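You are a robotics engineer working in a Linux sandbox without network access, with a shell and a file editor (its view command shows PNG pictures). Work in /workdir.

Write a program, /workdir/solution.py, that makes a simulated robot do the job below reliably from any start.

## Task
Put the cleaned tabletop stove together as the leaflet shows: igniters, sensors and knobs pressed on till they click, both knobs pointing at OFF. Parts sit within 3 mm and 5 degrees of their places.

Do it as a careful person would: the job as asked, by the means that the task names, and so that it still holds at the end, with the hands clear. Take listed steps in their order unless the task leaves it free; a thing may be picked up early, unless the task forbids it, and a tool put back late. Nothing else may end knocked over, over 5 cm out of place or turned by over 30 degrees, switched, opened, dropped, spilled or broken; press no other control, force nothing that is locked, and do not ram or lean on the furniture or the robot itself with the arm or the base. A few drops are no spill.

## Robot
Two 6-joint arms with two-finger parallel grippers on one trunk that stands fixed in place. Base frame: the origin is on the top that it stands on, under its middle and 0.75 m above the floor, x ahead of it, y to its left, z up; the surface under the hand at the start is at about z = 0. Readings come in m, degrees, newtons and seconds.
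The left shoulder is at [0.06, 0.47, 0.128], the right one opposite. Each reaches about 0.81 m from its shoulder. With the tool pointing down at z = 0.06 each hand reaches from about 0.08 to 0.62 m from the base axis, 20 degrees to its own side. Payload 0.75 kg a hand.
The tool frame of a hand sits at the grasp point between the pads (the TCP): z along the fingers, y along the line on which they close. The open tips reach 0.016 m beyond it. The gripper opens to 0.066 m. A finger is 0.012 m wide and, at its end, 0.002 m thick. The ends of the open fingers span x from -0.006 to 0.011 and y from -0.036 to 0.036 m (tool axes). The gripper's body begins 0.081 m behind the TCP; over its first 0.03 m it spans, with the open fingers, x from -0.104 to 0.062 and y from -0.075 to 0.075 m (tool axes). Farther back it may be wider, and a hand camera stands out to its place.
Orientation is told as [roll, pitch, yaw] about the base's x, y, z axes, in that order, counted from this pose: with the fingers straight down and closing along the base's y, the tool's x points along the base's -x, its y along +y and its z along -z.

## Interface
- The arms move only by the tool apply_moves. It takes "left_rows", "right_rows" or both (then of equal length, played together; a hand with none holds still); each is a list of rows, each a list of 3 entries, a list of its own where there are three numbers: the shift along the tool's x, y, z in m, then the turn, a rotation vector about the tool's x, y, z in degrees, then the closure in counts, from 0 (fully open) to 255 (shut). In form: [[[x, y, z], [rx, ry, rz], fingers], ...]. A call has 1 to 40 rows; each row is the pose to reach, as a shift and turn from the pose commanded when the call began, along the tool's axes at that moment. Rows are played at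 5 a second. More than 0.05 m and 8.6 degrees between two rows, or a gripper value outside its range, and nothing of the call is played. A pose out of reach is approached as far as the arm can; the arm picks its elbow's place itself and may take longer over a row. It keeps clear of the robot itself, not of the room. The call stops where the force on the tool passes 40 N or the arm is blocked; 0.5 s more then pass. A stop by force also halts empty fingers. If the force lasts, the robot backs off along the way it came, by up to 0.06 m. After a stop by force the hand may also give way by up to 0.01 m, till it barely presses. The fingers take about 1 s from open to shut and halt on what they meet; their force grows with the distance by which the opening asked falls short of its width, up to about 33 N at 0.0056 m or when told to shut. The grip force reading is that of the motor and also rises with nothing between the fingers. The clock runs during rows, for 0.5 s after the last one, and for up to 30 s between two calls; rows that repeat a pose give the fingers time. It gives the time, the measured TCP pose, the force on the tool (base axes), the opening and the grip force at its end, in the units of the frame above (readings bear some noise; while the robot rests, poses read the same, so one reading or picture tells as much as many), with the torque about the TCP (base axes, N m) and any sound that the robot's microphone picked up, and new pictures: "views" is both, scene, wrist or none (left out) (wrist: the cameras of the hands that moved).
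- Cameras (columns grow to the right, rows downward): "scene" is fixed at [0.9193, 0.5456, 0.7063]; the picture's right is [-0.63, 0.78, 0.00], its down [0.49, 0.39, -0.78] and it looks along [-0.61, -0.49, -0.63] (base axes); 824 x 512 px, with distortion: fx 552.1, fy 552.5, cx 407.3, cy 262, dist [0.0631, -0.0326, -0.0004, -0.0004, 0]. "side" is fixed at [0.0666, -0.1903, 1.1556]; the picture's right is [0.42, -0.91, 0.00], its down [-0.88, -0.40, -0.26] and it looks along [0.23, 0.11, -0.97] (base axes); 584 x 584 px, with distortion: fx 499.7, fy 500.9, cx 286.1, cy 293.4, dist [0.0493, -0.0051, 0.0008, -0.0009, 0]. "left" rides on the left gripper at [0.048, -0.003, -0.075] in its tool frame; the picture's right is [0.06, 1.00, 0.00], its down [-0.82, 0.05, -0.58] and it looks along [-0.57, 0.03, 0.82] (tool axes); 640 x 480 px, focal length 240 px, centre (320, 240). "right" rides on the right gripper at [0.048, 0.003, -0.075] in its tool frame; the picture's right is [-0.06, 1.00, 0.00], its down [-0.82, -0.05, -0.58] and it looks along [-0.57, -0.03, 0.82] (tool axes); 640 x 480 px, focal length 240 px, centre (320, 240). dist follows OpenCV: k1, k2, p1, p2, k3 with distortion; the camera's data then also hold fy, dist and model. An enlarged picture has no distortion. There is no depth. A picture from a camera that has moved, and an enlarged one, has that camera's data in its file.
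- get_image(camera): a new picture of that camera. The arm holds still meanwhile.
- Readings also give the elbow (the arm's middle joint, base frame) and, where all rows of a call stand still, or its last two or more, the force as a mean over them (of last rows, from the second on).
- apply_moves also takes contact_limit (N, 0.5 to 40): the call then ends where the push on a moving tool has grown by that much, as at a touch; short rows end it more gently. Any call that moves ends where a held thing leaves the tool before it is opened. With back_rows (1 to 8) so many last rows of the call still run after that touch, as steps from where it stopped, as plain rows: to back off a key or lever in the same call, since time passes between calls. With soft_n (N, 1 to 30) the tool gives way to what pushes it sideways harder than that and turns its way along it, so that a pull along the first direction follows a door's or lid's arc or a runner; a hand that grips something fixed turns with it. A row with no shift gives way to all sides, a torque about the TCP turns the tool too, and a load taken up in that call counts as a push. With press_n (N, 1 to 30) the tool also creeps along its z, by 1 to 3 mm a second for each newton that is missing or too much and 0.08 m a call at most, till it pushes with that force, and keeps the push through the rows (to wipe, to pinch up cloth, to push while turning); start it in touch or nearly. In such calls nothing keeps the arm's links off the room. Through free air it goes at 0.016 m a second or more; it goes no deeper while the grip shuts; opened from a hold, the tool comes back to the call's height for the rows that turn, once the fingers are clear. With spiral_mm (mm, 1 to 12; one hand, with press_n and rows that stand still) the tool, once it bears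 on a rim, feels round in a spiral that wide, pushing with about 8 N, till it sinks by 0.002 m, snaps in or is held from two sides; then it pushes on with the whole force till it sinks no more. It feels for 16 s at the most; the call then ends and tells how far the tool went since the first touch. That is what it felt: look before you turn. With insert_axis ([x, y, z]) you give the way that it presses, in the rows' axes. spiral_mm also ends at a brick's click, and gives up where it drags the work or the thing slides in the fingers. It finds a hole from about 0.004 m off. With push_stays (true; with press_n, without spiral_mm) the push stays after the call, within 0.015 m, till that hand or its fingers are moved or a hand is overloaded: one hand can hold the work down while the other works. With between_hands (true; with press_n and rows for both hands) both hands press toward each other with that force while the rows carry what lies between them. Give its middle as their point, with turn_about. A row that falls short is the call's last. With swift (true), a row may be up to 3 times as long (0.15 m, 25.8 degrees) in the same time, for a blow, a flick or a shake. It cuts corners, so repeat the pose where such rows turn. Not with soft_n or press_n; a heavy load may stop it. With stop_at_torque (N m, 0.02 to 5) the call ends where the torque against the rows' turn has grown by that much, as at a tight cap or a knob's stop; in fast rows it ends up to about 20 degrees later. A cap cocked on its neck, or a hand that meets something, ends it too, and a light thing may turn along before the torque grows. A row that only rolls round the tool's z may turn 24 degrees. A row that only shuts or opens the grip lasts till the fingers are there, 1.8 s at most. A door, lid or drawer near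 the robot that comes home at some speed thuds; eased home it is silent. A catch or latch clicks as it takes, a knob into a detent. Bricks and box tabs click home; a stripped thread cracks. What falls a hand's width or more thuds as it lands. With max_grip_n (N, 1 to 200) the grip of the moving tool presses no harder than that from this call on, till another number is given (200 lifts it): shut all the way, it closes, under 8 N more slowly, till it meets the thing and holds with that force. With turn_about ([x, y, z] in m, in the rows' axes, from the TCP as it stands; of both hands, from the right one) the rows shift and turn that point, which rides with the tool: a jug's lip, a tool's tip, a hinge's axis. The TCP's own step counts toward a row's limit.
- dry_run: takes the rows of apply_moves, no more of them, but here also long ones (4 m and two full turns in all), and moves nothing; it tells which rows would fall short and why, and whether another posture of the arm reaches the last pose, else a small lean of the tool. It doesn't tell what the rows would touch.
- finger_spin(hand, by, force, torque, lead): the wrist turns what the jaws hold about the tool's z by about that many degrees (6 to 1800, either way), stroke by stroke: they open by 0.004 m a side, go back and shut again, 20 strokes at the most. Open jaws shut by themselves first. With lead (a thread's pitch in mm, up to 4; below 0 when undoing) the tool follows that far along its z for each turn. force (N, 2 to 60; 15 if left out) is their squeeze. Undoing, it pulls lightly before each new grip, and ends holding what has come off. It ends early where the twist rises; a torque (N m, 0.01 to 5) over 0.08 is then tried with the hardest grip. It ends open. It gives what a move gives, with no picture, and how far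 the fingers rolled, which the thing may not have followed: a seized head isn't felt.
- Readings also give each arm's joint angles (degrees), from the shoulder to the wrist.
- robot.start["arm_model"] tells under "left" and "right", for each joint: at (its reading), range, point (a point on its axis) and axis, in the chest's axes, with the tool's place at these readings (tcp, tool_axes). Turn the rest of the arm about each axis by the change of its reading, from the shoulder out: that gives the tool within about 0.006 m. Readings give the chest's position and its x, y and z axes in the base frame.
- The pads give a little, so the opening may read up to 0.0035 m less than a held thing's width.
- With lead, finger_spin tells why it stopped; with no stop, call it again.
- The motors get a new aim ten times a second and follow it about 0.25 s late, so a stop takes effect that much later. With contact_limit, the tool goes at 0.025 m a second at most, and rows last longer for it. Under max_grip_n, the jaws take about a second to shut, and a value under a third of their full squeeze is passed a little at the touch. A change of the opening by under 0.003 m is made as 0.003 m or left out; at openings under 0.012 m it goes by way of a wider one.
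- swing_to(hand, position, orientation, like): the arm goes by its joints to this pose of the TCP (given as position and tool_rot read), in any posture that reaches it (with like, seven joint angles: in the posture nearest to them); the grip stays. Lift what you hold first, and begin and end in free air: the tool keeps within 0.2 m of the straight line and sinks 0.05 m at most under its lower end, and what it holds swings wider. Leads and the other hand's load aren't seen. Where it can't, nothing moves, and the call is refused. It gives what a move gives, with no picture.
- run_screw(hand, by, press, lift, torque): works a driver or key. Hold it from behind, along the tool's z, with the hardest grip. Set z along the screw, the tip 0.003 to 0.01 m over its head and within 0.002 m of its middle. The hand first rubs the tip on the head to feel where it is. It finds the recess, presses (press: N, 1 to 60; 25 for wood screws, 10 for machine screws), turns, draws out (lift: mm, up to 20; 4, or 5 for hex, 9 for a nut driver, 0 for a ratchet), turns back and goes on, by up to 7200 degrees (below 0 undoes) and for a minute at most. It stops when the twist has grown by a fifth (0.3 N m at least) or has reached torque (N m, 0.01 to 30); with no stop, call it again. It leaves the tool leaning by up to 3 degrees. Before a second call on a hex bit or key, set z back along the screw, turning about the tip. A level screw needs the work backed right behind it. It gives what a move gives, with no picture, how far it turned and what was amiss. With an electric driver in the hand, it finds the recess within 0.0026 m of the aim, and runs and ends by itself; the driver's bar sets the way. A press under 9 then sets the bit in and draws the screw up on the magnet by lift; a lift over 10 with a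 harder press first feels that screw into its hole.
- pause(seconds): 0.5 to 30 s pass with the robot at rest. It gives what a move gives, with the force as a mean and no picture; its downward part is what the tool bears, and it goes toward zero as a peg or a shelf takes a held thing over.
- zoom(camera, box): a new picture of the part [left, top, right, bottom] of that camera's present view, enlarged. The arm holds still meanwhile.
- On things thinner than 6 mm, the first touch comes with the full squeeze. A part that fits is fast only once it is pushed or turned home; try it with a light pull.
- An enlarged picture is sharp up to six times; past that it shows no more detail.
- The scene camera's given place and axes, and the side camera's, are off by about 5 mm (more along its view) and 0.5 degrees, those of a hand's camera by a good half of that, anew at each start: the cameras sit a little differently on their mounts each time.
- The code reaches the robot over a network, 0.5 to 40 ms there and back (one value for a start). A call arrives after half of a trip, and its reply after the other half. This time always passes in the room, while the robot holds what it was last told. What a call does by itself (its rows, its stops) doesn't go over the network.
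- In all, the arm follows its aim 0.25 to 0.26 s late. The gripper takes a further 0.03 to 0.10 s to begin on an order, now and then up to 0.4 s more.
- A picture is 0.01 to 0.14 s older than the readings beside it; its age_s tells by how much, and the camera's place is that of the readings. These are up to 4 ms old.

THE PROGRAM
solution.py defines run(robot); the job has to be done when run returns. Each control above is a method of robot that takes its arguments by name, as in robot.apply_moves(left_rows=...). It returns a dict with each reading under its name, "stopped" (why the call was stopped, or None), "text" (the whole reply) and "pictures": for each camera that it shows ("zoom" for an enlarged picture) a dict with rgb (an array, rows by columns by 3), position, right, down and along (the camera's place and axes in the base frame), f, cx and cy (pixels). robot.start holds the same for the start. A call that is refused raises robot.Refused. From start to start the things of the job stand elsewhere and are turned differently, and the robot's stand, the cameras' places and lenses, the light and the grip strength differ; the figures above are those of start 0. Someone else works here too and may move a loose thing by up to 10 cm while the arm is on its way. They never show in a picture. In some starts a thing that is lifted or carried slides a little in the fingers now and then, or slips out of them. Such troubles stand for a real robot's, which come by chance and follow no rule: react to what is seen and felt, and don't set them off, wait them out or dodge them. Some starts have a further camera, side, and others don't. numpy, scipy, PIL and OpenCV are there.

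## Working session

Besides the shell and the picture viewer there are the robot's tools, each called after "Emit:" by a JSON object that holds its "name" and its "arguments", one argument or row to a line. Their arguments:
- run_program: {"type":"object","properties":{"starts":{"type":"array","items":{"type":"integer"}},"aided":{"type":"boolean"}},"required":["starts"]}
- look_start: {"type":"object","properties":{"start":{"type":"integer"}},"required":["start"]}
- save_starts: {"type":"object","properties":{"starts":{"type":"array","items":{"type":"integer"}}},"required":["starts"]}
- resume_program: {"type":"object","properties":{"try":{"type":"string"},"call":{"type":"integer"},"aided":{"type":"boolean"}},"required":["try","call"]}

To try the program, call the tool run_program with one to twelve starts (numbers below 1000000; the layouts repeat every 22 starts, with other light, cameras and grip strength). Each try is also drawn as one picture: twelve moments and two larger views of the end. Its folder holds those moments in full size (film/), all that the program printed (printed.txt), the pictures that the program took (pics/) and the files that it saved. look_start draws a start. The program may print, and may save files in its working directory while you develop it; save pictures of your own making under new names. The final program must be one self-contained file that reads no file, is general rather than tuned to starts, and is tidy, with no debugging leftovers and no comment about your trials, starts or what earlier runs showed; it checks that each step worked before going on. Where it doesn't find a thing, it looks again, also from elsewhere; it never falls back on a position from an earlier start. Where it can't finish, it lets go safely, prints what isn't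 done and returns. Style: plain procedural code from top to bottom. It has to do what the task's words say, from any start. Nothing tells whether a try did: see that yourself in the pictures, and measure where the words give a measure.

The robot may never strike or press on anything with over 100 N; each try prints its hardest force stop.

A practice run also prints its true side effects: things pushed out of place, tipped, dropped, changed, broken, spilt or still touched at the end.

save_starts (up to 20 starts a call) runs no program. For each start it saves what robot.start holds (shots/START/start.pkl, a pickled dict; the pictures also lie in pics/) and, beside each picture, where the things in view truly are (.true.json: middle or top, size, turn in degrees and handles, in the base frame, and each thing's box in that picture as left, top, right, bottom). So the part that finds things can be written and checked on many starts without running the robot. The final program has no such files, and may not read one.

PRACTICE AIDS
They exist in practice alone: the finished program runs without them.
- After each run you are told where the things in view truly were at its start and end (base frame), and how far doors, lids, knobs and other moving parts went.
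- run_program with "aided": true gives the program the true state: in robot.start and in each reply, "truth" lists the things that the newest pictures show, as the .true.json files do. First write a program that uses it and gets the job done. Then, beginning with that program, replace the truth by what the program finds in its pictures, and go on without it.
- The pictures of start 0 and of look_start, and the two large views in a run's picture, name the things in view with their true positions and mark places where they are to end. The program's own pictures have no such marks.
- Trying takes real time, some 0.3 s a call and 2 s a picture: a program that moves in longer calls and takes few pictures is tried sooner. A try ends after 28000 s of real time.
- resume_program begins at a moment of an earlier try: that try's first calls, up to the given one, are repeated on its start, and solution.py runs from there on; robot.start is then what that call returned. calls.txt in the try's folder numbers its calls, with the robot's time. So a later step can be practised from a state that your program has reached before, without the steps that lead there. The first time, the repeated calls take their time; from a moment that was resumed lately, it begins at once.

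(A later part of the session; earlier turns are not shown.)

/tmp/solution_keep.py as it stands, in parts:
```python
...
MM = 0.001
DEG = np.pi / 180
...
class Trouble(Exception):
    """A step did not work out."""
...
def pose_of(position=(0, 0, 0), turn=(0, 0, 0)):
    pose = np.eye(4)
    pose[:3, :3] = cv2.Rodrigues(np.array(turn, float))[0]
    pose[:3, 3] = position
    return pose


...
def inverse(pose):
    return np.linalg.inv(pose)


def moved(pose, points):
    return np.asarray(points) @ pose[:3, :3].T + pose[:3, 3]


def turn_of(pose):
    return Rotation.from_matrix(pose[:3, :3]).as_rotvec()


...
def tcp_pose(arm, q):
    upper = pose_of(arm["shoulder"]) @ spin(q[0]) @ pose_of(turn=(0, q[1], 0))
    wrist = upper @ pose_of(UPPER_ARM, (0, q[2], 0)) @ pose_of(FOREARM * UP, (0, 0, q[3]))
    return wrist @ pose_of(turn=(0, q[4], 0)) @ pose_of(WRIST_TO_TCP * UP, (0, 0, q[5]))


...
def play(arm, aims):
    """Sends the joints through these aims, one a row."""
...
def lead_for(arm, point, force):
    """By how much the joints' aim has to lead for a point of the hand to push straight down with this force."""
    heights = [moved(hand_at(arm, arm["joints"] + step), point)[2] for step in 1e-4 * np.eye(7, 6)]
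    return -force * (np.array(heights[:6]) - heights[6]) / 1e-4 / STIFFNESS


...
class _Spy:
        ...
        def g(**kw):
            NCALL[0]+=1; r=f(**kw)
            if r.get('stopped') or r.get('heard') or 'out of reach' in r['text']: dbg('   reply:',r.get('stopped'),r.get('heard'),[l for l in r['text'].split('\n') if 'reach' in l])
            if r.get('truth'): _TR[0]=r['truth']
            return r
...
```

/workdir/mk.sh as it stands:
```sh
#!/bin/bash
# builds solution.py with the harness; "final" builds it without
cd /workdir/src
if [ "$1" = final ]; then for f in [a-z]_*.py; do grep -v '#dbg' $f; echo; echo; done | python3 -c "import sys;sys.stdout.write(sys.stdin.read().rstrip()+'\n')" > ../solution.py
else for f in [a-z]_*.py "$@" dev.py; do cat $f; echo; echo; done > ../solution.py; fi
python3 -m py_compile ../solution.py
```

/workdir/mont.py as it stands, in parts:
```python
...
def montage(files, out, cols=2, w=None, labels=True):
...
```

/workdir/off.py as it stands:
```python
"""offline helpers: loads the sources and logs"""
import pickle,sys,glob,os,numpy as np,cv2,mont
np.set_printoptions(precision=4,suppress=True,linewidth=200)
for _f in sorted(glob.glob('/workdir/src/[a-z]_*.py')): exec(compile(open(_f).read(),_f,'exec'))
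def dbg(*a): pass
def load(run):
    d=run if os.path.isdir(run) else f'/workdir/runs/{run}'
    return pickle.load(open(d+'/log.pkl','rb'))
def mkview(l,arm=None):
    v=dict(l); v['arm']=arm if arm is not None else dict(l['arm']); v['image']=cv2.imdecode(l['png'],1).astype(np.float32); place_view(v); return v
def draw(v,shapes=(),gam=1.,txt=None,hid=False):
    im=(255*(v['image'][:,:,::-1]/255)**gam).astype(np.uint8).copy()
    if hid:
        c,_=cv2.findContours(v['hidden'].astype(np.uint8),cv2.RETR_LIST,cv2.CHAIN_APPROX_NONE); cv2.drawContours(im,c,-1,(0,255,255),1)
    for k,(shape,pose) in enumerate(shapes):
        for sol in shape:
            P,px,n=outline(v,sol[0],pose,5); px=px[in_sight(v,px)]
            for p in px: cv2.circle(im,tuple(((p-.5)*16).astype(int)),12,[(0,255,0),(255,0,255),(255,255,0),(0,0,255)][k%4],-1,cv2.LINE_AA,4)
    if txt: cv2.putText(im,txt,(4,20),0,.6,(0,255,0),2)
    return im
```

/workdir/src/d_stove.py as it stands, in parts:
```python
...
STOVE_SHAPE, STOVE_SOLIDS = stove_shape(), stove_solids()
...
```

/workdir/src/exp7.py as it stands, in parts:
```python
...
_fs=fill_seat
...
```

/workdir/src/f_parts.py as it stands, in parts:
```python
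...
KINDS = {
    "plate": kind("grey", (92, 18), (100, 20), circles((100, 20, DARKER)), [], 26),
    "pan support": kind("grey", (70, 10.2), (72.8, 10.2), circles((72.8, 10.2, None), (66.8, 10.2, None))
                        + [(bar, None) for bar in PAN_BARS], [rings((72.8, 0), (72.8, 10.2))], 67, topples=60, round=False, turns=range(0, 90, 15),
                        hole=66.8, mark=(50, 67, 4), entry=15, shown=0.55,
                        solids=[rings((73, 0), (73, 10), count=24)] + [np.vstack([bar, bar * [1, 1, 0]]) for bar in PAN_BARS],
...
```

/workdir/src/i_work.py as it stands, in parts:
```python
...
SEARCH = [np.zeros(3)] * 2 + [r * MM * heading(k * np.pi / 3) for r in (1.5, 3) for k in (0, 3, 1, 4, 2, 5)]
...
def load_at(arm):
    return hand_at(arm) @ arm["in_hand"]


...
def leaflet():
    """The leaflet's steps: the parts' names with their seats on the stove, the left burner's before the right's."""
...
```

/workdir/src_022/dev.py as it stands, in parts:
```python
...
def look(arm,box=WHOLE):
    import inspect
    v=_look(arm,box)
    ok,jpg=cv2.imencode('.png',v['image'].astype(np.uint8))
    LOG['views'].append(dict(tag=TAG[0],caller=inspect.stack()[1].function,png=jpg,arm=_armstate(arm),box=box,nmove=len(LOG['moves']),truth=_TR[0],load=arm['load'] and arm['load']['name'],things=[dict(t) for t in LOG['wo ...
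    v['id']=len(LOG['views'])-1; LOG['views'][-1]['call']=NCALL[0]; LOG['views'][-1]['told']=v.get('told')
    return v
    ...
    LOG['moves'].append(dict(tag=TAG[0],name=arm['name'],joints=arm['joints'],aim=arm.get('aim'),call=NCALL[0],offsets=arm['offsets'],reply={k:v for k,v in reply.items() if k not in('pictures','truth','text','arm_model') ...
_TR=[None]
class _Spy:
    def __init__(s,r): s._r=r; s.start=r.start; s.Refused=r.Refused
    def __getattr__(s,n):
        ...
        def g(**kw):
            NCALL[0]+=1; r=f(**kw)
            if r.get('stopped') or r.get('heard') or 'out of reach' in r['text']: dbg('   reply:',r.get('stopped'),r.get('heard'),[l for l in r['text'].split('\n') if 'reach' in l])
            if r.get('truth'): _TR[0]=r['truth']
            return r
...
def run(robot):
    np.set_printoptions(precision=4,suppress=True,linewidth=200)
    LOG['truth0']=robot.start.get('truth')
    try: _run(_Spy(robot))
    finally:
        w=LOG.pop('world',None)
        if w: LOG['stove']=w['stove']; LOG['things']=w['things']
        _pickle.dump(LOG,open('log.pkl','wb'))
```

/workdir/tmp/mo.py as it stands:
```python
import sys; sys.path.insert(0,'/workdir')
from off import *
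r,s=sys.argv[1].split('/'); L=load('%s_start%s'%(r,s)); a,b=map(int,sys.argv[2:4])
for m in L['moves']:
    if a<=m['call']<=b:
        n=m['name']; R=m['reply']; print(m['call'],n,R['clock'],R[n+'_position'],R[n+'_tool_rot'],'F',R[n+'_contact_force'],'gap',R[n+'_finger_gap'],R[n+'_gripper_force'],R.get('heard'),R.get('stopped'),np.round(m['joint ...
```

```bash
cd /workdir && cat > tmp/pg4.py <<'E'
import sys,glob,re; sys.path.insert(0,'/workdir')
from off import *
for d in sorted(sum((glob.glob('/workdir/runs/%s_*'%a) for a in sys.argv[1].split(',')),[])):
    cur=None; L=None
    for l in open(d+'/dbg.txt'):
        m=re.match(r'(\d+) == (.*) (left|right) (\S+) pitch (\S+) \[(.*)\]',l); g=[np.array(x.split(),float) for x in re.findall(r'\[([-\d. e]*?)\]',l)]
        if m: cur=m.groups(); rests=[]; hand=[]
        if not cur or not re.search(sys.argv[2],cur[1]): continue
        if ' rests ' in l: rests.append(g[0])
        if ' in hand ' in l: hand.append((int(l.split()[3]),g[0],g[1]))
        if ' check ' in l and rests:
            L=L or load(d); e=SEARCH[len(rests)-1]/MM+rests[-1]; out=[]
            for i,_,_ in hand[:5]:
                lv=L['views'][i]; v=mkview(lv); st=lv['stove']; nx=L['views'][i+1]
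                c=moved(v['hand']@nx['arm']['in_hand'],(0,0,.017))
                seat=min([moved(st@s,(0,0,.017)) for n,ss in leaflet() if n==cur[1] for s in ss],key=lambda s:np.linalg.norm(s-c))
                T=[np.array(t['centre']) for t in lv['truth'] or [] if t['name']==cur[1] and t['centre'][2]>.1]
                F=[np.array(t['centre']) for k in range(i,min(i+25,len(L['views']))) for t in L['views'][k]['truth'] or [] if t['name']==cur[1] and abs(t['centre'][2]-.08)<.0015 and np.linalg.norm(t['centre']-seat)<.01]
                if T and F: out.append((((c-seat)-(T[0]-F[-1]))/MM).round(1))
            if len(rests)>1 : print(d.split('_start')[1],cur[1][:7],cur[2][0],'n',len(rests),'in',e.round(1),'est-true at hover',*out)
            cur=None
E
python3 tmp/pg4.py 023,025 'igniter|sensor'; python3 tmp/mo.py 023/69 109 135 | cut -c1-200
```

```text
66 flame s r n 2 in [-1.2  0.9  1.2] est-true at hover
66 igniter r n 4 in [-1.8 -0.9  2.4] est-true at hover [-0.1 -0.5  1.8] [-0.  -0.3  0.7] [ 0.4 -0.1  0.9] [-0.3 -0.3  1.1]
67 igniter r n 8 in [ 2.  -2.1  2.1] est-true at hover [ 0.8 -0.2  1.3] [0.5 0.  1. ] [0.3 0.1 0.3] [ 0.9 -0.2  1.1] [0.3 0.2 1.2]
69 igniter r n 4 in [-2.4  0.2  1.5] est-true at hover [ 0.6 -0.6  3.3] [ 0.  -0.1  1.4] [0.5 0.2 0.3] [-0.2  0.7  0.5]
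70 igniter r n 3 in [ 2.9 -1.7  2.1] est-true at hover [ 0.2 -0.6  1.8] [ 0.4 -0.3  0.7] [-0.1 -0.5  0.9]
71 igniter r n 4 in [-2.2 -0.4  2. ] est-true at hover [ 0.2 -0.2  2.1] [ 0.3 -0.2  1.7] [ 0.7 -0.3  1.5] [ 0.1 -0.5  1. ]
77 igniter r n 2 in [ 1.9 -1.   2. ] est-true at hover [ 0.8 -0.2  2.9] [-0.1 -0.1  1.2]
79 igniter r n 2 in [ 0.9 -0.7  4.7] est-true at hover [-0.4  0.   2.7] [ 0.4 -0.4  3.1]
88 igniter r n 14 in [ 1.5 -2.5  1.9] est-true at hover [1.2 0.4 0.6] [0.6 0.8 0.4] [0.3 0.1 0.2] [0.8 0.7 0.4] [0.6 0.8 0.9]
92 igniter r n 2 in [-1.9  0.5  2.7] est-true at hover [-1.3  0.7  2. ] [-0.5  0.5  2.2]
93 igniter r n 4 in [-1.9 -0.3  1.5] est-true at hover [ 0.8 -1.   1.5] [ 1.  -1.3  1.1] [ 0.7 -0.8  0.9] [ 0.1 -0.9  0.4]
110 right 210.7 [0.242, -0.1109, 0.1115] [3.4, -8.0, -0.6] F [0.4, 0.4, 0.5] gap 0.0229 0.0 None None [ 66.   8. 103.  -7.  63.  69.]
112 right 212.1 [0.2423, -0.112, 0.0738] [3.3, -8.2, -0.5] F [-0.3, -0.7, 1.0] gap 0.0229 0.0 None None [ 66.  11. 107.  -7.  56.  70.]
114 right 214.6 [0.2411, -0.1134, 0.0517] [3.0, -7.9, -0.7] F [0.4, 0.5, 1.8] gap 0.0229 0.1 None None [ 66.  13. 109.  -8.  53.  71.]
115 right 216.3 [0.2411, -0.1124, 0.0403] [2.8, -7.7, -0.6] F [0.8, 1.0, 1.8] gap 0.0229 0.0 None None [ 66.  14. 110.  -8.  51.  71.]
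116 right 217.7 [0.2419, -0.1121, 0.0357] [3.2, -7.8, -0.6] F [-0.2, -0.4, 1.2] gap 0.0229 0.1 None None [ 66.  15. 110.  -8.  50.  71.]
117 right 218.8 [0.2415, -0.1125, 0.0332] [3.2, -7.8, -0.5] F [0.1, 1.1, 0.5] gap 0.0229 0.1 None None [ 66.  15. 110.  -8.  49.  71.]
118 right 219.9 [0.2415, -0.1132, 0.0315] [2.9, -7.6, -0.6] F [-0.8, -0.6, 1.9] gap 0.0109 33.0 None None [ 66.  15. 110.  -8.  49.  71.]
119 right 227.0 [0.3988, -0.0256, 0.138] [-2.4, -9.9, 119.9] F [0.8, 0.4, 1.5] gap 0.0109 33.1 None None [ 50.  40.  47.   8.  87. -70.]
121 right 230.0 [0.3999, -0.0255, 0.1232] [-2.3, -9.7, 119.9] F [1.0, 1.1, 1.0] gap 0.0109 33.4 None None [ 50.  40.  49.   8.  85. -70.]
122 right 231.7 [0.4, -0.0256, 0.1122] [-2.1, -9.6, 119.8] F [0.6, 1.4, 1.6] gap 0.0109 33.2 None None [ 50.  41.  51.   8.  83. -71.]
123 right 233.0 [0.3995, -0.0259, 0.1032] [-1.3, -9.3, 119.5] F [-1.1, -0.5, 0.0] gap 0.0109 33.0 None None [ 50.  41.  51.   8.  83. -70.]
124 right 234.1 [0.3995, -0.0259, 0.1031] [-1.3, -9.3, 119.5] F [-2.0, -1.5, 4.9] gap 0.0109 33.1 None None [ 50.  41.  51.   8.  83. -70.]
125 right 235.1 [0.3995, -0.0259, 0.1029] [-1.2, -9.3, 119.5] F [-3.1, -2.9, 5.4] gap 0.0109 33.1 None None [ 50.  42.  51.   8.  83. -70.]
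126 right 237.2 [0.4006, -0.0248, 0.1258] [-2.1, -8.5, 119.7] F [4.9, 5.7, 1.5] gap 0.0109 33.6 None None [ 50.  41.  47.   7.  87. -70.]
128 right 239.7 [0.3998, -0.0267, 0.1136] [-1.5, -8.3, 119.6] F [2.3, 3.0, -0.4] gap 0.0109 33.0 None None [ 50.  41.  49.   7.  85. -70.]
129 right 241.0 [0.4003, -0.026, 0.1137] [-1.8, -8.4, 119.6] F [1.3, 2.3, 0.0] gap 0.0109 33.1 None None [ 50.  41.  49.   7.  85. -70.]
130 right 242.3 [0.4008, -0.0255, 0.1087] [-1.9, -8.5, 119.5] F [3.6, 4.1, 0.9] gap 0.0109 33.6 None None [ 50.  41.  50.   7.  84. -70.]
131 right 243.5 [0.4008, -0.0256, 0.1065] [-1.9, -8.4, 119.5] F [3.8, 5.0, -0.5] gap 0.0109 33.0 None None [ 50.  41.  50.   7.  83. -70.]
132 right 244.6 [0.4002, -0.0265, 0.1041] [-1.8, -8.4, 119.5] F [3.8, 4.6, 3.2] gap 0.0109 32.5 None None [ 50.  41.  51.   7.  83. -70.]
133 right 245.6 [0.3993, -0.0272, 0.1039] [-1.6, -8.3, 119.8] F [1.5, 2.0, 0.5] gap 0.0109 33.3 None None [ 50.  41.  51.   7.  83. -70.]
134 right 247.7 [0.4012, -0.0253, 0.1306] [-2.2, -9.4, 119.9] F [1.7, 1.6, -0.2] gap 0.0109 33.2 None None [ 50.  41.  47.   8.  87. -70.]
```

```bash
cd /workdir && python3 - <<'E'
p='src/dev.py'; s=open(p).read()
s=s.replace("            NCALL[0]+=1; r=f(**kw)","            if NCALL[0]>MAXCALLS[0] or _time.process_time()>900: raise _Enough()\n            NCALL[0]+=1; r=f(**kw)")
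s=s.replace("_TR=[None]\n","_TR=[None]; MAXCALLS=globals().get('MAXCALLS',[1100])\nclass _Enough(Exception): pass\n")
s=s.replace("    finally:","    except _Enough: print('HARNESS: enough')\n    finally:")
open(p,'w').write(s)
E
cat > src/exp8.py <<'E'
# experiment: pictures at the contact of the igniters
_sink=sink; _fs=fill_seat
def _peek(arm,tag,place):
    v=look(arm,(240,90,400,250)); P=load_at(arm)
    dbg('PEEK',tag,v['id'],((moved(P,(0,0,.017))))/MM,(P-place)[:3,3]/MM,[(t['centre'],t['tilt'],t['yaw'],t.get('foot_top_z')) for t in _TR[0] or [] if t['name']=='igniter' and t['centre'][2]>.07])
def sink(arm,place,entry):
    if TAG[0]=='igniter': _peek(arm,'before',place)
    h=_sink(arm,place,entry)
    if TAG[0]=='igniter':
        _peek(arm,'after',place)
        for k in range(4):
            if (load_at(arm)-place)[2,3]>5.5*MM:
                play(arm,[arm['aim']+lead_for(arm,arm['in_hand'][:3,3],3)]*2); _peek(arm,'more %s'%arm['reply'][arm['name']+'_contact_force'],place)
    return (load_at(arm)-place)[2,3]
def fill_seat(world,name,seat):
    if name=='drip ring': raise Trouble('enough')
    if name=='igniter': _fs(world,name,seat)
E
./mk.sh exp8.py
```

```text
(no output)
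```

Emit:
{"name": "run_program", "arguments": {
  "starts": [88,70,93],
  "aided": true
}}

```text
start 88: the program ran to its end; ended at 258 s after 146 calls; force stops 0; side effects: none; picture: runs/026_start88/film.png
truly, at the start (base frame, m): drip ring middle [0.502, 0.245, 0.008], turned -85.0 degrees; large burner base middle [0.244, 0.388, 0.014], turned -118.0 degrees; large flame ring middle [0.341, 0.398, 0.008], turned -87.0 degrees; large burner cap middle [0.323, 0.48, 0.007], turned -78.0 degrees; pan support middle [0.268, 0.241, 0.034], turned -89.0 degrees; knob bezel middle [0.122, 0.071, 0.004], turned -58.0 degrees; drip ring middle [0.527, -0.347, 0.008], turned -93.0 degrees; small burner base middle [0.277, -0.49, 0.014], turned -106.0 degrees; small flame ring middle [0.357, -0.485, 0.008], turned -74.0 degrees; small burner cap middle [0.443, -0.473, 0.007], turned -85.0 degrees; pan support middle [0.205, -0.351, 0.034], turned -95.0 degrees; knob bezel middle [0.325, -0.337, 0.004], turned -101.0 degrees; igniter middle [0.183, -0.075, 0.017], turned -176.0 degrees; flame sensor middle [0.186, 0.012, 0.017], turned -143.0 degrees; stove knob middle [0.213, 0.071, 0.013], turned -121.0 degrees; igniter middle [0.246, -0.048, 0.017], turned -175.0 degrees
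truly, at the end (base frame, m): drip ring middle [0.502, 0.245, 0.008], turned -85.0 degrees; large burner base middle [0.244, 0.388, 0.014], turned -118.0 degrees; large flame ring middle [0.341, 0.398, 0.008], turned -87.0 degrees; large burner cap middle [0.323, 0.48, 0.007], turned -78.0 degrees; pan support middle [0.268, 0.241, 0.034], turned -89.0 degrees; knob bezel middle [0.122, 0.071, 0.004], turned -58.0 degrees; drip ring middle [0.527, -0.347, 0.008], turned -93.0 degrees; small burner base middle [0.277, -0.49, 0.014], turned -106.0 degrees; small flame ring middle [0.357, -0.485, 0.008], turned -74.0 degrees; small burner cap middle [0.443, -0.473, 0.007], turned -85.0 degrees; pan support middle [0.205, -0.351, 0.034], turned -95.0 degrees; knob bezel middle [0.325, -0.337, 0.004], turned -101.0 degrees; igniter middle [0.402, -0.119, 0.08], turned -168.0 degrees; flame sensor middle [0.186, 0.012, 0.017], turned -143.0 degrees; stove knob middle [0.213, 0.071, 0.013], turned -121.0 degrees; igniter middle [0.402, 0.065, 0.08], turned 137.0 degrees
Stopped: enough. Not fitted: drip ring, drip ring, large burner base, small burner base, large flame ring, small flame ring, large burner cap, small burner cap, pan support, pan support, bezel, bezel, knob, knob.

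start 70: the program ran to its end; ended at 235 s after 121 calls; force stops 0; side effects: none; picture: runs/026_start70/film.png
truly, at the start (base frame, m): drip ring middle [0.465, 0.233, 0.008], turned -90.0 degrees; large burner base middle [0.17, 0.273, 0.014], turned -74.0 degrees; large flame ring middle [0.327, 0.391, 0.008], turned -84.0 degrees; large burner cap middle [0.271, 0.476, 0.007], turned -72.0 degrees; pan support middle [0.307, 0.241, 0.034], turned -91.0 degrees; knob bezel middle [0.146, 0.042, 0.004], turned -69.0 degrees; drip ring middle [0.508, -0.367, 0.008], turned -102.0 degrees; small burner base middle [0.163, -0.352, 0.014], turned -115.0 degrees; small flame ring middle [0.335, -0.487, 0.008], turned -97.0 degrees; small burner cap middle [0.488, -0.492, 0.007], turned -89.0 degrees; pan support middle [0.285, -0.347, 0.034], turned -86.0 degrees; knob bezel middle [0.21, -0.224, 0.004], turned -99.0 degrees; igniter middle [0.232, -0.023, 0.017], turned 169.0 degrees; flame sensor middle [0.184, -0.027, 0.017], turned -179.0 degrees; stove knob middle [0.223, 0.06, 0.013], turned -159.0 degrees; igniter middle [0.257, -0.126, 0.017], turned -165.0 degrees
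truly, at the end (base frame, m): drip ring middle [0.465, 0.233, 0.008], turned -90.0 degrees; large burner base middle [0.17, 0.273, 0.014], turned -74.0 degrees; large flame ring middle [0.327, 0.391, 0.008], turned -84.0 degrees; large burner cap middle [0.271, 0.476, 0.007], turned -72.0 degrees; pan support middle [0.307, 0.241, 0.034], turned -91.0 degrees; knob bezel middle [0.146, 0.042, 0.004], turned -69.0 degrees; drip ring middle [0.508, -0.367, 0.008], turned -102.0 degrees; small burner base middle [0.163, -0.352, 0.014], turned -115.0 degrees; small flame ring middle [0.335, -0.487, 0.008], turned -97.0 degrees; small burner cap middle [0.488, -0.492, 0.007], turned -89.0 degrees; pan support middle [0.285, -0.347, 0.034], turned -86.0 degrees; knob bezel middle [0.21, -0.224, 0.004], turned -99.0 degrees; igniter middle [0.402, 0.065, 0.08], turned 136.0 degrees; flame sensor middle [0.184, -0.027, 0.017], turned -179.0 degrees; stove knob middle [0.223, 0.06, 0.013], turned -159.0 degrees; igniter middle [0.402, -0.119, 0.08], turned -30.0 degrees
Stopped: enough. Not fitted: drip ring, drip ring, large burner base, small burner base, large flame ring, small flame ring, large burner cap, small burner cap, pan support, pan support, bezel, bezel, knob, knob.

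start 93: the program ran to its end; ended at 281 s after 147 calls; force stops 0; side effects: none; picture: runs/026_start93/film.png
truly, at the start (base frame, m): drip ring middle [0.532, 0.252, 0.008], turned -87.0 degrees; large burner base middle [0.165, 0.312, 0.014], turned -112.0 degrees; large flame ring middle [0.343, 0.353, 0.008], turned -97.0 degrees; large burner cap middle [0.213, 0.476, 0.007], turned -108.0 degrees; pan support middle [0.296, 0.234, 0.034], turned -90.0 degrees; knob bezel middle [0.17, 0.133, 0.004], turned -97.0 degrees; drip ring middle [0.497, -0.346, 0.008], turned -89.0 degrees; small burner base middle [0.22, -0.498, 0.014], turned -90.0 degrees; small flame ring middle [0.427, -0.479, 0.008], turned -89.0 degrees; small burner cap middle [0.509, -0.463, 0.007], turned -66.0 degrees; pan support middle [0.266, -0.361, 0.034], turned -91.0 degrees; knob bezel middle [0.111, -0.122, 0.004], turned -58.0 degrees; igniter middle [0.251, -0.146, 0.017], turned 145.0 degrees; flame sensor middle [0.188, -0.023, 0.017], turned 180.0 degrees; stove knob middle [0.179, 0.058, 0.013], turned -143.0 degrees; igniter middle [0.24, -0.186, 0.017], turned -165.0 degrees
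truly, at the end (base frame, m): drip ring middle [0.532, 0.252, 0.008], turned -87.0 degrees; large burner base middle [0.165, 0.312, 0.014], turned -112.0 degrees; large flame ring middle [0.343, 0.353, 0.008], turned -97.0 degrees; large burner cap middle [0.213, 0.476, 0.007], turned -108.0 degrees; pan support middle [0.296, 0.234, 0.034], turned -90.0 degrees; knob bezel middle [0.17, 0.133, 0.004], turned -97.0 degrees; drip ring middle [0.497, -0.346, 0.008], turned -89.0 degrees; small burner base middle [0.22, -0.498, 0.014], turned -90.0 degrees; small flame ring middle [0.427, -0.479, 0.008], turned -89.0 degrees; small burner cap middle [0.509, -0.463, 0.007], turned -66.0 degrees; pan support middle [0.266, -0.361, 0.034], turned -91.0 degrees; knob bezel middle [0.111, -0.122, 0.004], turned -58.0 degrees; igniter middle [0.402, 0.065, 0.08], turned -154.0 degrees; flame sensor middle [0.188, -0.023, 0.017], turned 180.0 degrees; stove knob middle [0.179, 0.058, 0.013], turned -143.0 degrees; igniter middle [0.402, -0.119, 0.08], turned -45.0 degrees
Stopped: enough. Not fitted: drip ring, drip ring, large burner base, small burner base, large flame ring, small flame ring, large burner cap, small burner cap, pan support, pan support, bezel, bezel, knob, knob.
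```

```bash
cd /workdir; for s in 88 70 93; do echo "-- $s"; grep -E "==|PEEK|rests|pressed" runs/026_start$s/dbg.txt | cut -c1-220 | head -30; done
```

```text
-- 88
58 == igniter left 0.8 pitch -8 [ 0.247 -0.051  0.   ]
77 PEEK before 29 [403.8  60.9  92.7] [-0.1  0.3 13.4] [([0.403, 0.063, 0.092], 1, 138.0, [0.075, 0.109])]
80 rests [ 0.5 -0.3 10. ] 10.2 1.1
81 PEEK after 30 [404.3  60.4  89.3] [ 0.5 -0.3 10. ] [([0.404, 0.063, 0.088], 1, 138.0, [0.071, 0.105])]
83 PEEK more [-0.1, 0.2, 8.0] 31 [403.2  61.4  82.2] [-0.8  0.9  2.9] [([0.402, 0.064, 0.081], 5, 138.0, [0.064, 0.099])]
85 pressed 17.1 snap
89 == igniter right 0.0 pitch 0 [ 0.184 -0.077  0.   ]
108 PEEK before 36 [ 402.2 -123.9   91.7] [ 0.  -0.5 12.3] [([0.401, -0.117, 0.092], 1, -162.0, [0.075, 0.109]), ([0.402, 0.065, 0.08], 0, 137.0, [0.063, 0.097])]
111 rests [0.1 0.2 9.4] 10.9 1.4
112 PEEK after 37 [ 402.3 -123.2   88.8] [0.1 0.2 9.4] [([0.401, -0.116, 0.089], 1, -162.0, [0.072, 0.106]), ([0.402, 0.065, 0.08], 0, 137.0, [0.063, 0.097])]
114 PEEK more [-0.8, -0.8, 14.6] 38 [ 402.3 -123.2   88.8] [0.1 0.2 9.4] [([0.401, -0.116, 0.089], 1, -162.0, [0.072, 0.106]), ([0.402, 0.065, 0.08], 0, 137.0, [0.063, 0.097])]
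116 PEEK more [0.8, 1.0, 17.8] 39 [ 402.3 -123.2   88.7] [0.2 0.2 9.4] [([0.401, -0.116, 0.089], 1, -162.0, [0.072, 0.106]), ([0.402, 0.065, 0.08], 0, 137.0, [0.063, 0.097])]
118 PEEK more [0.3, 0.8, 19.0] 40 [ 401.6 -121.9   87.5] [-0.5  1.5  8.2] [([0.4, -0.115, 0.088], 7, -163.0, [0.071, 0.106]), ([0.402, 0.065, 0.08], 0, 137.0, [0.063, 0.097])]
120 PEEK more [2.6, 2.3, 13.9] 41 [ 401.  -123.    80.2] [-1.2  0.3  0.9] [([0.4, -0.116, 0.083], 16, -163.0, [0.064, 0.101]), ([0.402, 0.065, 0.08], 0, 137.0, [0.063, 0.097])]
124 pressed 32.9 
140 pressed 15.8 snap
-- 70
52 == igniter left 0.1 pitch 0 [ 0.23  -0.021  0.   ]
71 PEEK before 26 [398.4  67.8  90. ] [-0.9  0.9 11.1] [([0.402, 0.065, 0.089], 1, 125.0, [0.072, 0.107])]
77 rests [ 0.9 -2.3  2.1] 13.9 -0.1
78 PEEK after 27 [400.   64.7  80.9] [ 0.9 -2.3  2.1] [([0.403, 0.062, 0.081], 11, 136.0, [0.063, 0.099])]
83 pressed 26.7 snap
87 == igniter right 1.3 pitch 8 [ 0.255 -0.125  0.   ]
106 PEEK before 32 [ 398.5 -117.4   91.9] [-1.1 -0.6 13. ] [([0.402, 0.065, 0.08], 0, 136.0, [0.063, 0.097]), ([0.4, -0.121, 0.091], 1, -30.0, [0.074, 0.108])]
112 rests [0.6 1.3 3.6] 11.5 0.3
113 PEEK after 33 [ 400.  -115.6   82.5] [0.6 1.3 3.6] [([0.402, 0.065, 0.08], 0, 136.0, [0.063, 0.097]), ([0.402, -0.119, 0.081], 0, -30.0, [0.064, 0.098])]
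115 pressed 17.2 snap
-- 93
70 == igniter right 6.4 pitch -30 [ 0.249 -0.145  0.001]
86 PEEK before 31 [397.4  67.1  91.2] [-0.3  0.5 12.6] [([0.402, 0.065, 0.09], 2, -154.0, [0.073, 0.108])]
91 rests [-0.   1.   3.2] 9.7 0.4
92 PEEK after 32 [397.8  67.4  81.9] [-0.   1.   3.2] [([0.402, 0.065, 0.081], 1, -154.0, [0.064, 0.098])]
94 pressed 15.6 snap
98 == igniter right 0.0 pitch 0 [ 0.237 -0.184  0.001]
114 PEEK before 37 [ 399.1 -117.4   91.2] [-0.4  0.2 12.5] [([0.402, 0.065, 0.08], 0, -154.0, [0.063, 0.097]), ([0.404, -0.118, 0.091], 1, -45.0, [0.074, 0.108])]
116 rests [ 0.2  0.7 10.9] 7.0 1.2
117 PEEK after 38 [ 399.6 -116.9   89.6] [ 0.2  0.7 10.9] [([0.402, 0.065, 0.08], 0, -154.0, [0.063, 0.097]), ([0.404, -0.117, 0.089], 1, -45.0, [0.072, 0.106])]
119 PEEK more [-0.3, 0.3, 12.0] 39 [ 399.6 -116.9   89.5] [ 0.2  0.7 10.8] [([0.402, 0.065, 0.08], 0, -154.0, [0.063, 0.097]), ([0.404, -0.117, 0.089], 1, -45.0, [0.072, 0.106])]
121 PEEK more [1.0, 2.1, 16.7] 40 [ 399.6 -116.9   89.5] [ 0.2  0.8 10.8] [([0.402, 0.065, 0.08], 0, -154.0, [0.063, 0.097]), ([0.404, -0.117, 0.089], 1, -45.0, [0.072, 0.106])]
123 PEEK more [0.8, 3.0, 19.4] 41 [ 399.7 -116.8   89.4] [ 0.3  0.8 10.7] [([0.402, 0.065, 0.08], 0, -154.0, [0.063, 0.097]), ([0.404, -0.117, 0.089], 1, -45.0, [0.072, 0.106])]
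125 PEEK more [1.2, 2.0, 22.8] 42 [ 399.7 -116.7   89.4] [ 0.4  0.9 10.7] [([0.402, 0.065, 0.08], 0, -154.0, [0.063, 0.097]), ([0.404, -0.117, 0.089], 1, -45.0, [0.072, 0.106])]
133 PEEK before 44 [ 398.8 -117.8   90.2] [-0.5 -0.3 11.5] [([0.402, 0.065, 0.08], 0, -154.0, [0.063, 0.097]), ([0.403, -0.118, 0.09], 1, -45.0, [0.073, 0.107])]
138 rests [-1.6 -0.4  2.7] 7.9 1.2
139 PEEK after 45 [ 397.8 -117.8   81.4] [-1.6 -0.4  2.7] [([0.402, 0.065, 0.08], 0, -154.0, [0.063, 0.097]), ([0.402, -0.118, 0.081], 1, -45.0, [0.064, 0.099])]
141 pressed 16.5 snap
```

```bash
cd /workdir && cat > tmp/pk.py <<'E'
import sys; sys.path.insert(0,'/workdir')
from off import *
ims=[]
for a in sys.argv[1:]:
    r,s,i=a.split('/'); L=load('%s_start%s'%(r,s)); l=L['views'][int(i)]; v=mkview(l); P=v['hand']@l['arm']['in_hand']; part=KINDS[l['load']]
    print(a,(v['joints']/DEG).round(2),((l['arm']['joints']-v['joints'])/DEG).round(2),(l['arm']['aim']/DEG).round(2))
    ims.append(draw(v,[(part['shape'],P),(STOVE_SHAPE,l['stove'])],1,a))
mont.montage(ims,'tmp/a.png',3,600)
E
python3 tmp/pk.py 026/88/35 026/88/36 026/88/37 026/93/36 026/93/37 026/93/38
```

```text
026/88/35 [ 46.16  27.32  69.31   1.65  81.64 -76.56] [-0.3  -0.6   0.99 -0.03 -0.59 -0.28] [ 45.86  26.05  70.04   1.69  81.13 -76.7 ]
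026/88/36 [ 46.42  28.77  72.39   1.63  77.82 -76.05] [-0.3  -0.49  0.87 -0.01 -0.47 -0.35] [ 46.26  28.02  73.16   1.61  77.22 -76.37]
026/88/37 [ 46.41  29.04  72.53   1.66  77.46 -76.09] [-0.24 -0.52  0.89 -0.04 -0.51 -0.28] [ 46.15  28.57  73.81   1.65  76.49 -76.39]
026/93/36 [ 45.7   27.86  68.22   1.53  82.82 -73.46] [ 0.2  -0.35  0.65 -0.07 -0.27  0.29] [ 45.73  26.61  68.8    1.4   82.4  -73.39]
026/93/37 [ 45.47  29.47  71.12   1.51  79.35 -73.66] [ 0.23 -0.39  0.7  -0.06 -0.37  0.29] [ 45.57  28.78  71.66   1.42  78.84 -73.66]
026/93/38 [ 45.49  29.56  71.32   1.54  78.8  -73.66] [ 0.24 -0.41  0.69 -0.14 -0.27  0.31] [ 45.54  29.11  72.23   1.46  78.31 -73.68]
```

View /workdir/tmp/a.png

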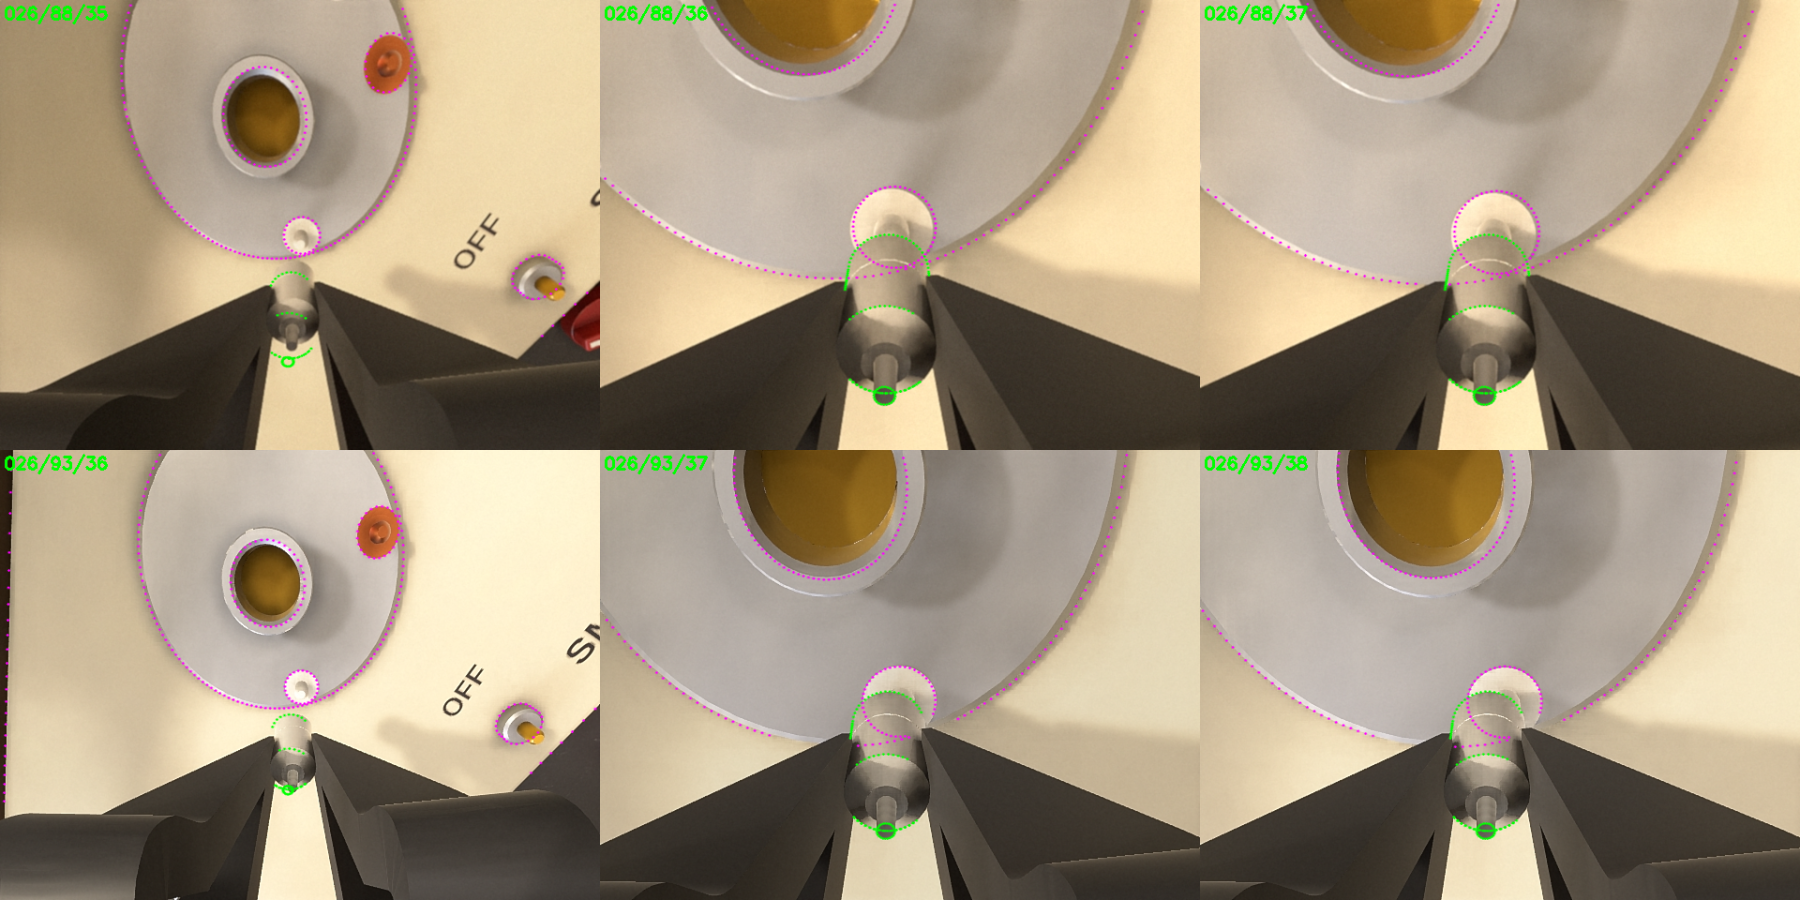

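```bash
cd /workdir && cat > tmp/wm.py <<'E'
import sys,glob; sys.path.insert(0,'/workdir')
from off import *
from scipy.optimize import least_squares
for r in sys.argv[1:]:
    L=load(r)
    for name in('left','right'):
        V=[l for l in L['views'] if l['arm']['name']==name]; arm=V[0]['arm']
        C=[tcp_pose(arm,l['joints'])@arm['told_mount'] for l in V]; T=[tcp_pose(arm,l['arm']['joints']) for l in V]
        def res(x,mode):
            M=arm['told_mount']@pose_of(x[:3],x[3:6]); out=[]
            for c,t in zip(C,T):
                p=t@M
                if mode>=1: p=pose_of(x[6:9])@p
                if mode>=2: p[:3,:3]=pose_of(turn=x[9:12])[:3,:3]@p[:3,:3]
                out.append(np.r_[(c-p)[:3,3]/MM,turn_of(c@inverse(p))/DEG*3])
            return np.concatenate(out)
        e=res(np.zeros(12),0).reshape(-1,6); print(r,name,len(V),'raw',np.sqrt((e**2).mean(0)).round(2))
        for mode in (0,1,2):
            s=least_squares(lambda x:np.r_[res(x,mode),x*10],np.zeros(12),loss='soft_l1',f_scale=.3); e=res(s.x,mode).reshape(-1,6)
            print('   ',mode,'rms',np.sqrt((e**2).mean(0)).round(2),'median',np.median(abs(e),0).round(2),'M',(s.x[:3]/MM).round(1),(s.x[3:6]/DEG).round(2),'W',(s.x[6:9]/MM).round(1),(s.x[9:]/DEG).round(2))
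E
python3 tmp/wm.py 023_start66 023_start70 025_start92; cat runs/026_start88/pics/*.json 2>/dev/null | head -c 900; ls runs/026_start88/pics | head -5; cat start0/pics/000_left.json
```

```text
023_start66 left 44 raw [0.37 0.44 0.21 0.26 0.2  0.14]
    0 rms [0.34 0.29 0.19 0.14 0.18 0.13] median [0.21 0.19 0.12 0.1  0.13 0.1 ] M [0.  0.3 0.2] [ 0.08 -0.01 -0.01] W [0. 0. 0.] [0. 0. 0.]
    1 rms [0.16 0.17 0.18 0.14 0.18 0.13] median [0.1  0.09 0.12 0.1  0.13 0.1 ] M [0.3 0.6 0.1] [ 0.08 -0.01 -0.01] W [-0.5 -0.2 -0.3] [0. 0. 0.]
    2 rms [0.16 0.17 0.18 0.08 0.1  0.12] median [0.1  0.09 0.12 0.06 0.1  0.11] M [0.3 0.6 0.1] [ 0.11 -0.07 -0.02] W [-0.5 -0.2 -0.3] [ 0.03 -0.08  0.03]
023_start66 right 61 raw [1.35 0.55 0.19 0.17 0.32 0.13]
    0 rms [0.68 0.76 0.19 0.13 0.17 0.09] median [0.37 0.38 0.13 0.09 0.1  0.07] M [-1.1  0.3  0.2] [ 0.01 -0.09 -0.04] W [0. 0. 0.] [0. 0. 0.]
    1 rms [0.15 0.12 0.17 0.13 0.17 0.09] median [0.11 0.1  0.11 0.09 0.1  0.07] M [-1.2  0.1 -1.2] [ 0.01 -0.09 -0.04] W [ 0.8  1.2 -0.9] [0. 0. 0.]
    2 rms [0.15 0.12 0.17 0.09 0.11 0.09] median [0.11 0.1  0.11 0.07 0.09 0.07] M [-1.2  0.1 -1.2] [ 0.06 -0.08 -0.03] W [ 0.8  1.2 -0.9] [ 0.04 -0.06 -0.01]
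023_start70 left 49 raw [0.61 0.32 0.26 0.22 0.17 0.09]
    0 rms [0.33 0.34 0.17 0.17 0.13 0.08] median [0.21 0.17 0.11 0.11 0.08 0.06] M [ 0.5 -0.2  0. ] [ 0.06 -0.02 -0.01] W [0. 0. 0.] [0. 0. 0.]
    1 rms [0.13 0.14 0.15 0.17 0.13 0.08] median [0.07 0.09 0.11 0.11 0.08 0.06] M [ 0.4 -0.3 -0.5] [ 0.06 -0.02 -0.01] W [ 0.5 -0.4 -0.4] [0. 0. 0.]
    2 rms [0.13 0.14 0.15 0.09 0.09 0.08] median [0.07 0.09 0.11 0.07 0.08 0.07] M [ 0.4 -0.3 -0.5] [ 0.01 -0.06  0.  ] W [ 0.5 -0.4 -0.4] [0.07 0.02 0.04]
023_start70 right 53 raw [1.21 1.08 0.3  0.25 0.18 0.1 ]
    0 rms [1.04 0.84 0.22 0.19 0.13 0.09] median [0.63 0.66 0.14 0.14 0.07 0.07] M [0.5 0.5 0.2] [-0.03 -0.05 -0.03] W [0. 0. 0.] [0. 0. 0.]
    1 rms [0.17 0.17 0.18 0.19 0.13 0.09] median [0.12 0.12 0.12 0.14 0.07 0.07] M [-0.4  2.2 -0.1] [-0.03 -0.05 -0.03] W [-1.7  0.1 -1.2] [0. 0. 0.]
    2 rms [0.17 0.17 0.18 0.08 0.1  0.09] median [0.12 0.12 0.12 0.05 0.06 0.07] M [-0.4  2.2 -0.1] [-0.01 -0.07 -0.1 ] W [-1.7  0.1 -1.2] [ 0.08  0.02 -0.04]
025_start92 left 106 raw [0.49 0.87 0.25 0.24 0.11 0.1 ]
    0 rms [0.3  0.41 0.2  0.13 0.12 0.1 ] median [0.2  0.27 0.13 0.08 0.1  0.09] M [-0.4 -0.7 -0.4] [-0.06  0.02 -0.  ] W [0. 0. 0.] [0. 0. 0.]
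    1 rms [0.15 0.19 0.15 0.13 0.12 0.1 ] median [0.11 0.14 0.11 0.08 0.1  0.09] M [-0.5  0.1 -0.5] [-0.06  0.02 -0.  ] W [ 0.   0.7 -0.6] [0. 0. 0.]
    2 rms [0.15 0.19 0.15 0.08 0.09 0.09] median [0.11 0.14 0.11 0.06 0.07 0.08] M [-0.5  0.1 -0.5] [-0.01  0.05 -0.  ] W [ 0.   0.7 -0.6] [-0.07  0.01 -0.02]
025_start92 right 79 raw [0.74 1.76 0.36 0.26 0.14 0.15]
    0 rms [0.96 0.91 0.26 0.15 0.12 0.1 ] median [0.44 0.59 0.18 0.11 0.08 0.08] M [ 0.2 -1.  -1.1] [ 0.07  0.01 -0.04] W [0. 0. 0.] [0. 0. 0.]
    1 rms [0.15 0.15 0.18 0.15 0.12 0.1 ] median [0.1  0.07 0.12 0.11 0.08 0.08] M [ 1.4  0.1 -1.6] [ 0.07  0.01 -0.04] W [ 0.8 -1.5 -1.1] [0. 0. 0.]
    2 rms [0.15 0.15 0.18 0.1  0.09 0.09] median [0.1  0.07 0.12 0.07 0.08 0.08] M [ 1.4  0.1 -1.6] [ 0.04  0.04 -0.05] W [ 0.8 -1.5 -1.1] [-0.06  0.01 -0.02]
{"position": [0.2968, 0.0749, 0.335], "right": [-0.053, 0.9985, 0.0123], "down": [0.8223, 0.0366, 0.5679], "along": [0.5666, 0.0403, -0.823], "f": 240.3, "cx": 320.0, "cy": 240.0, "age_s": 0.04}{"position": [0.2722, -0.1425, 0.344], "right": [0.0559, 0.9983, -0.0142], "down": [0.8214, -0.0379, 0.5691], "along": [0.5676, -0.0435, -0.8221], "f": 240.3, "cx": 320.0, "cy": 240.0, "age_s": 0.03}{"position": [-0.2492, -0.6789, 1.2423], "right": [0.7541, -0.6568, 0.0], "down": [-0.5305, -0.6092, -0.5895], "along": [0.3871, 0.4445, -0.8078], "f": 689.6, "cx": 407.3, "cy": 262.0, "fy": 690.1, "dist": [0.0631, -0.0326, -0.0004, -0.0004, 0], "model": "radial", "age_s": 0.053}{"position": [0.4306, -0.041, 1.5331], "right": [0.041, 0.9992, 0.0], "down": [0.9893, -0.0406, -0.1401], "along": [-0.14, 0.0057, -0.9901], "f": 627.1, "cx": 286.1, "cy": 293.4, "fy": 628.6, "dist": [0.0493, -0.0051, 0.0008, -000_left.json
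000_left.png
000_right.json
000_right.png
000_scene.json
{"position": [0.2894, 0.1011, 0.3121], "right": [-0.0549, 0.9984, 0.0136], "down": [0.8213, 0.0375, 0.5693], "along": [0.5679, 0.0425, -0.822], "f": 240.3, "cx": 320.0, "cy": 240.0, "age_s": 0.034}
```

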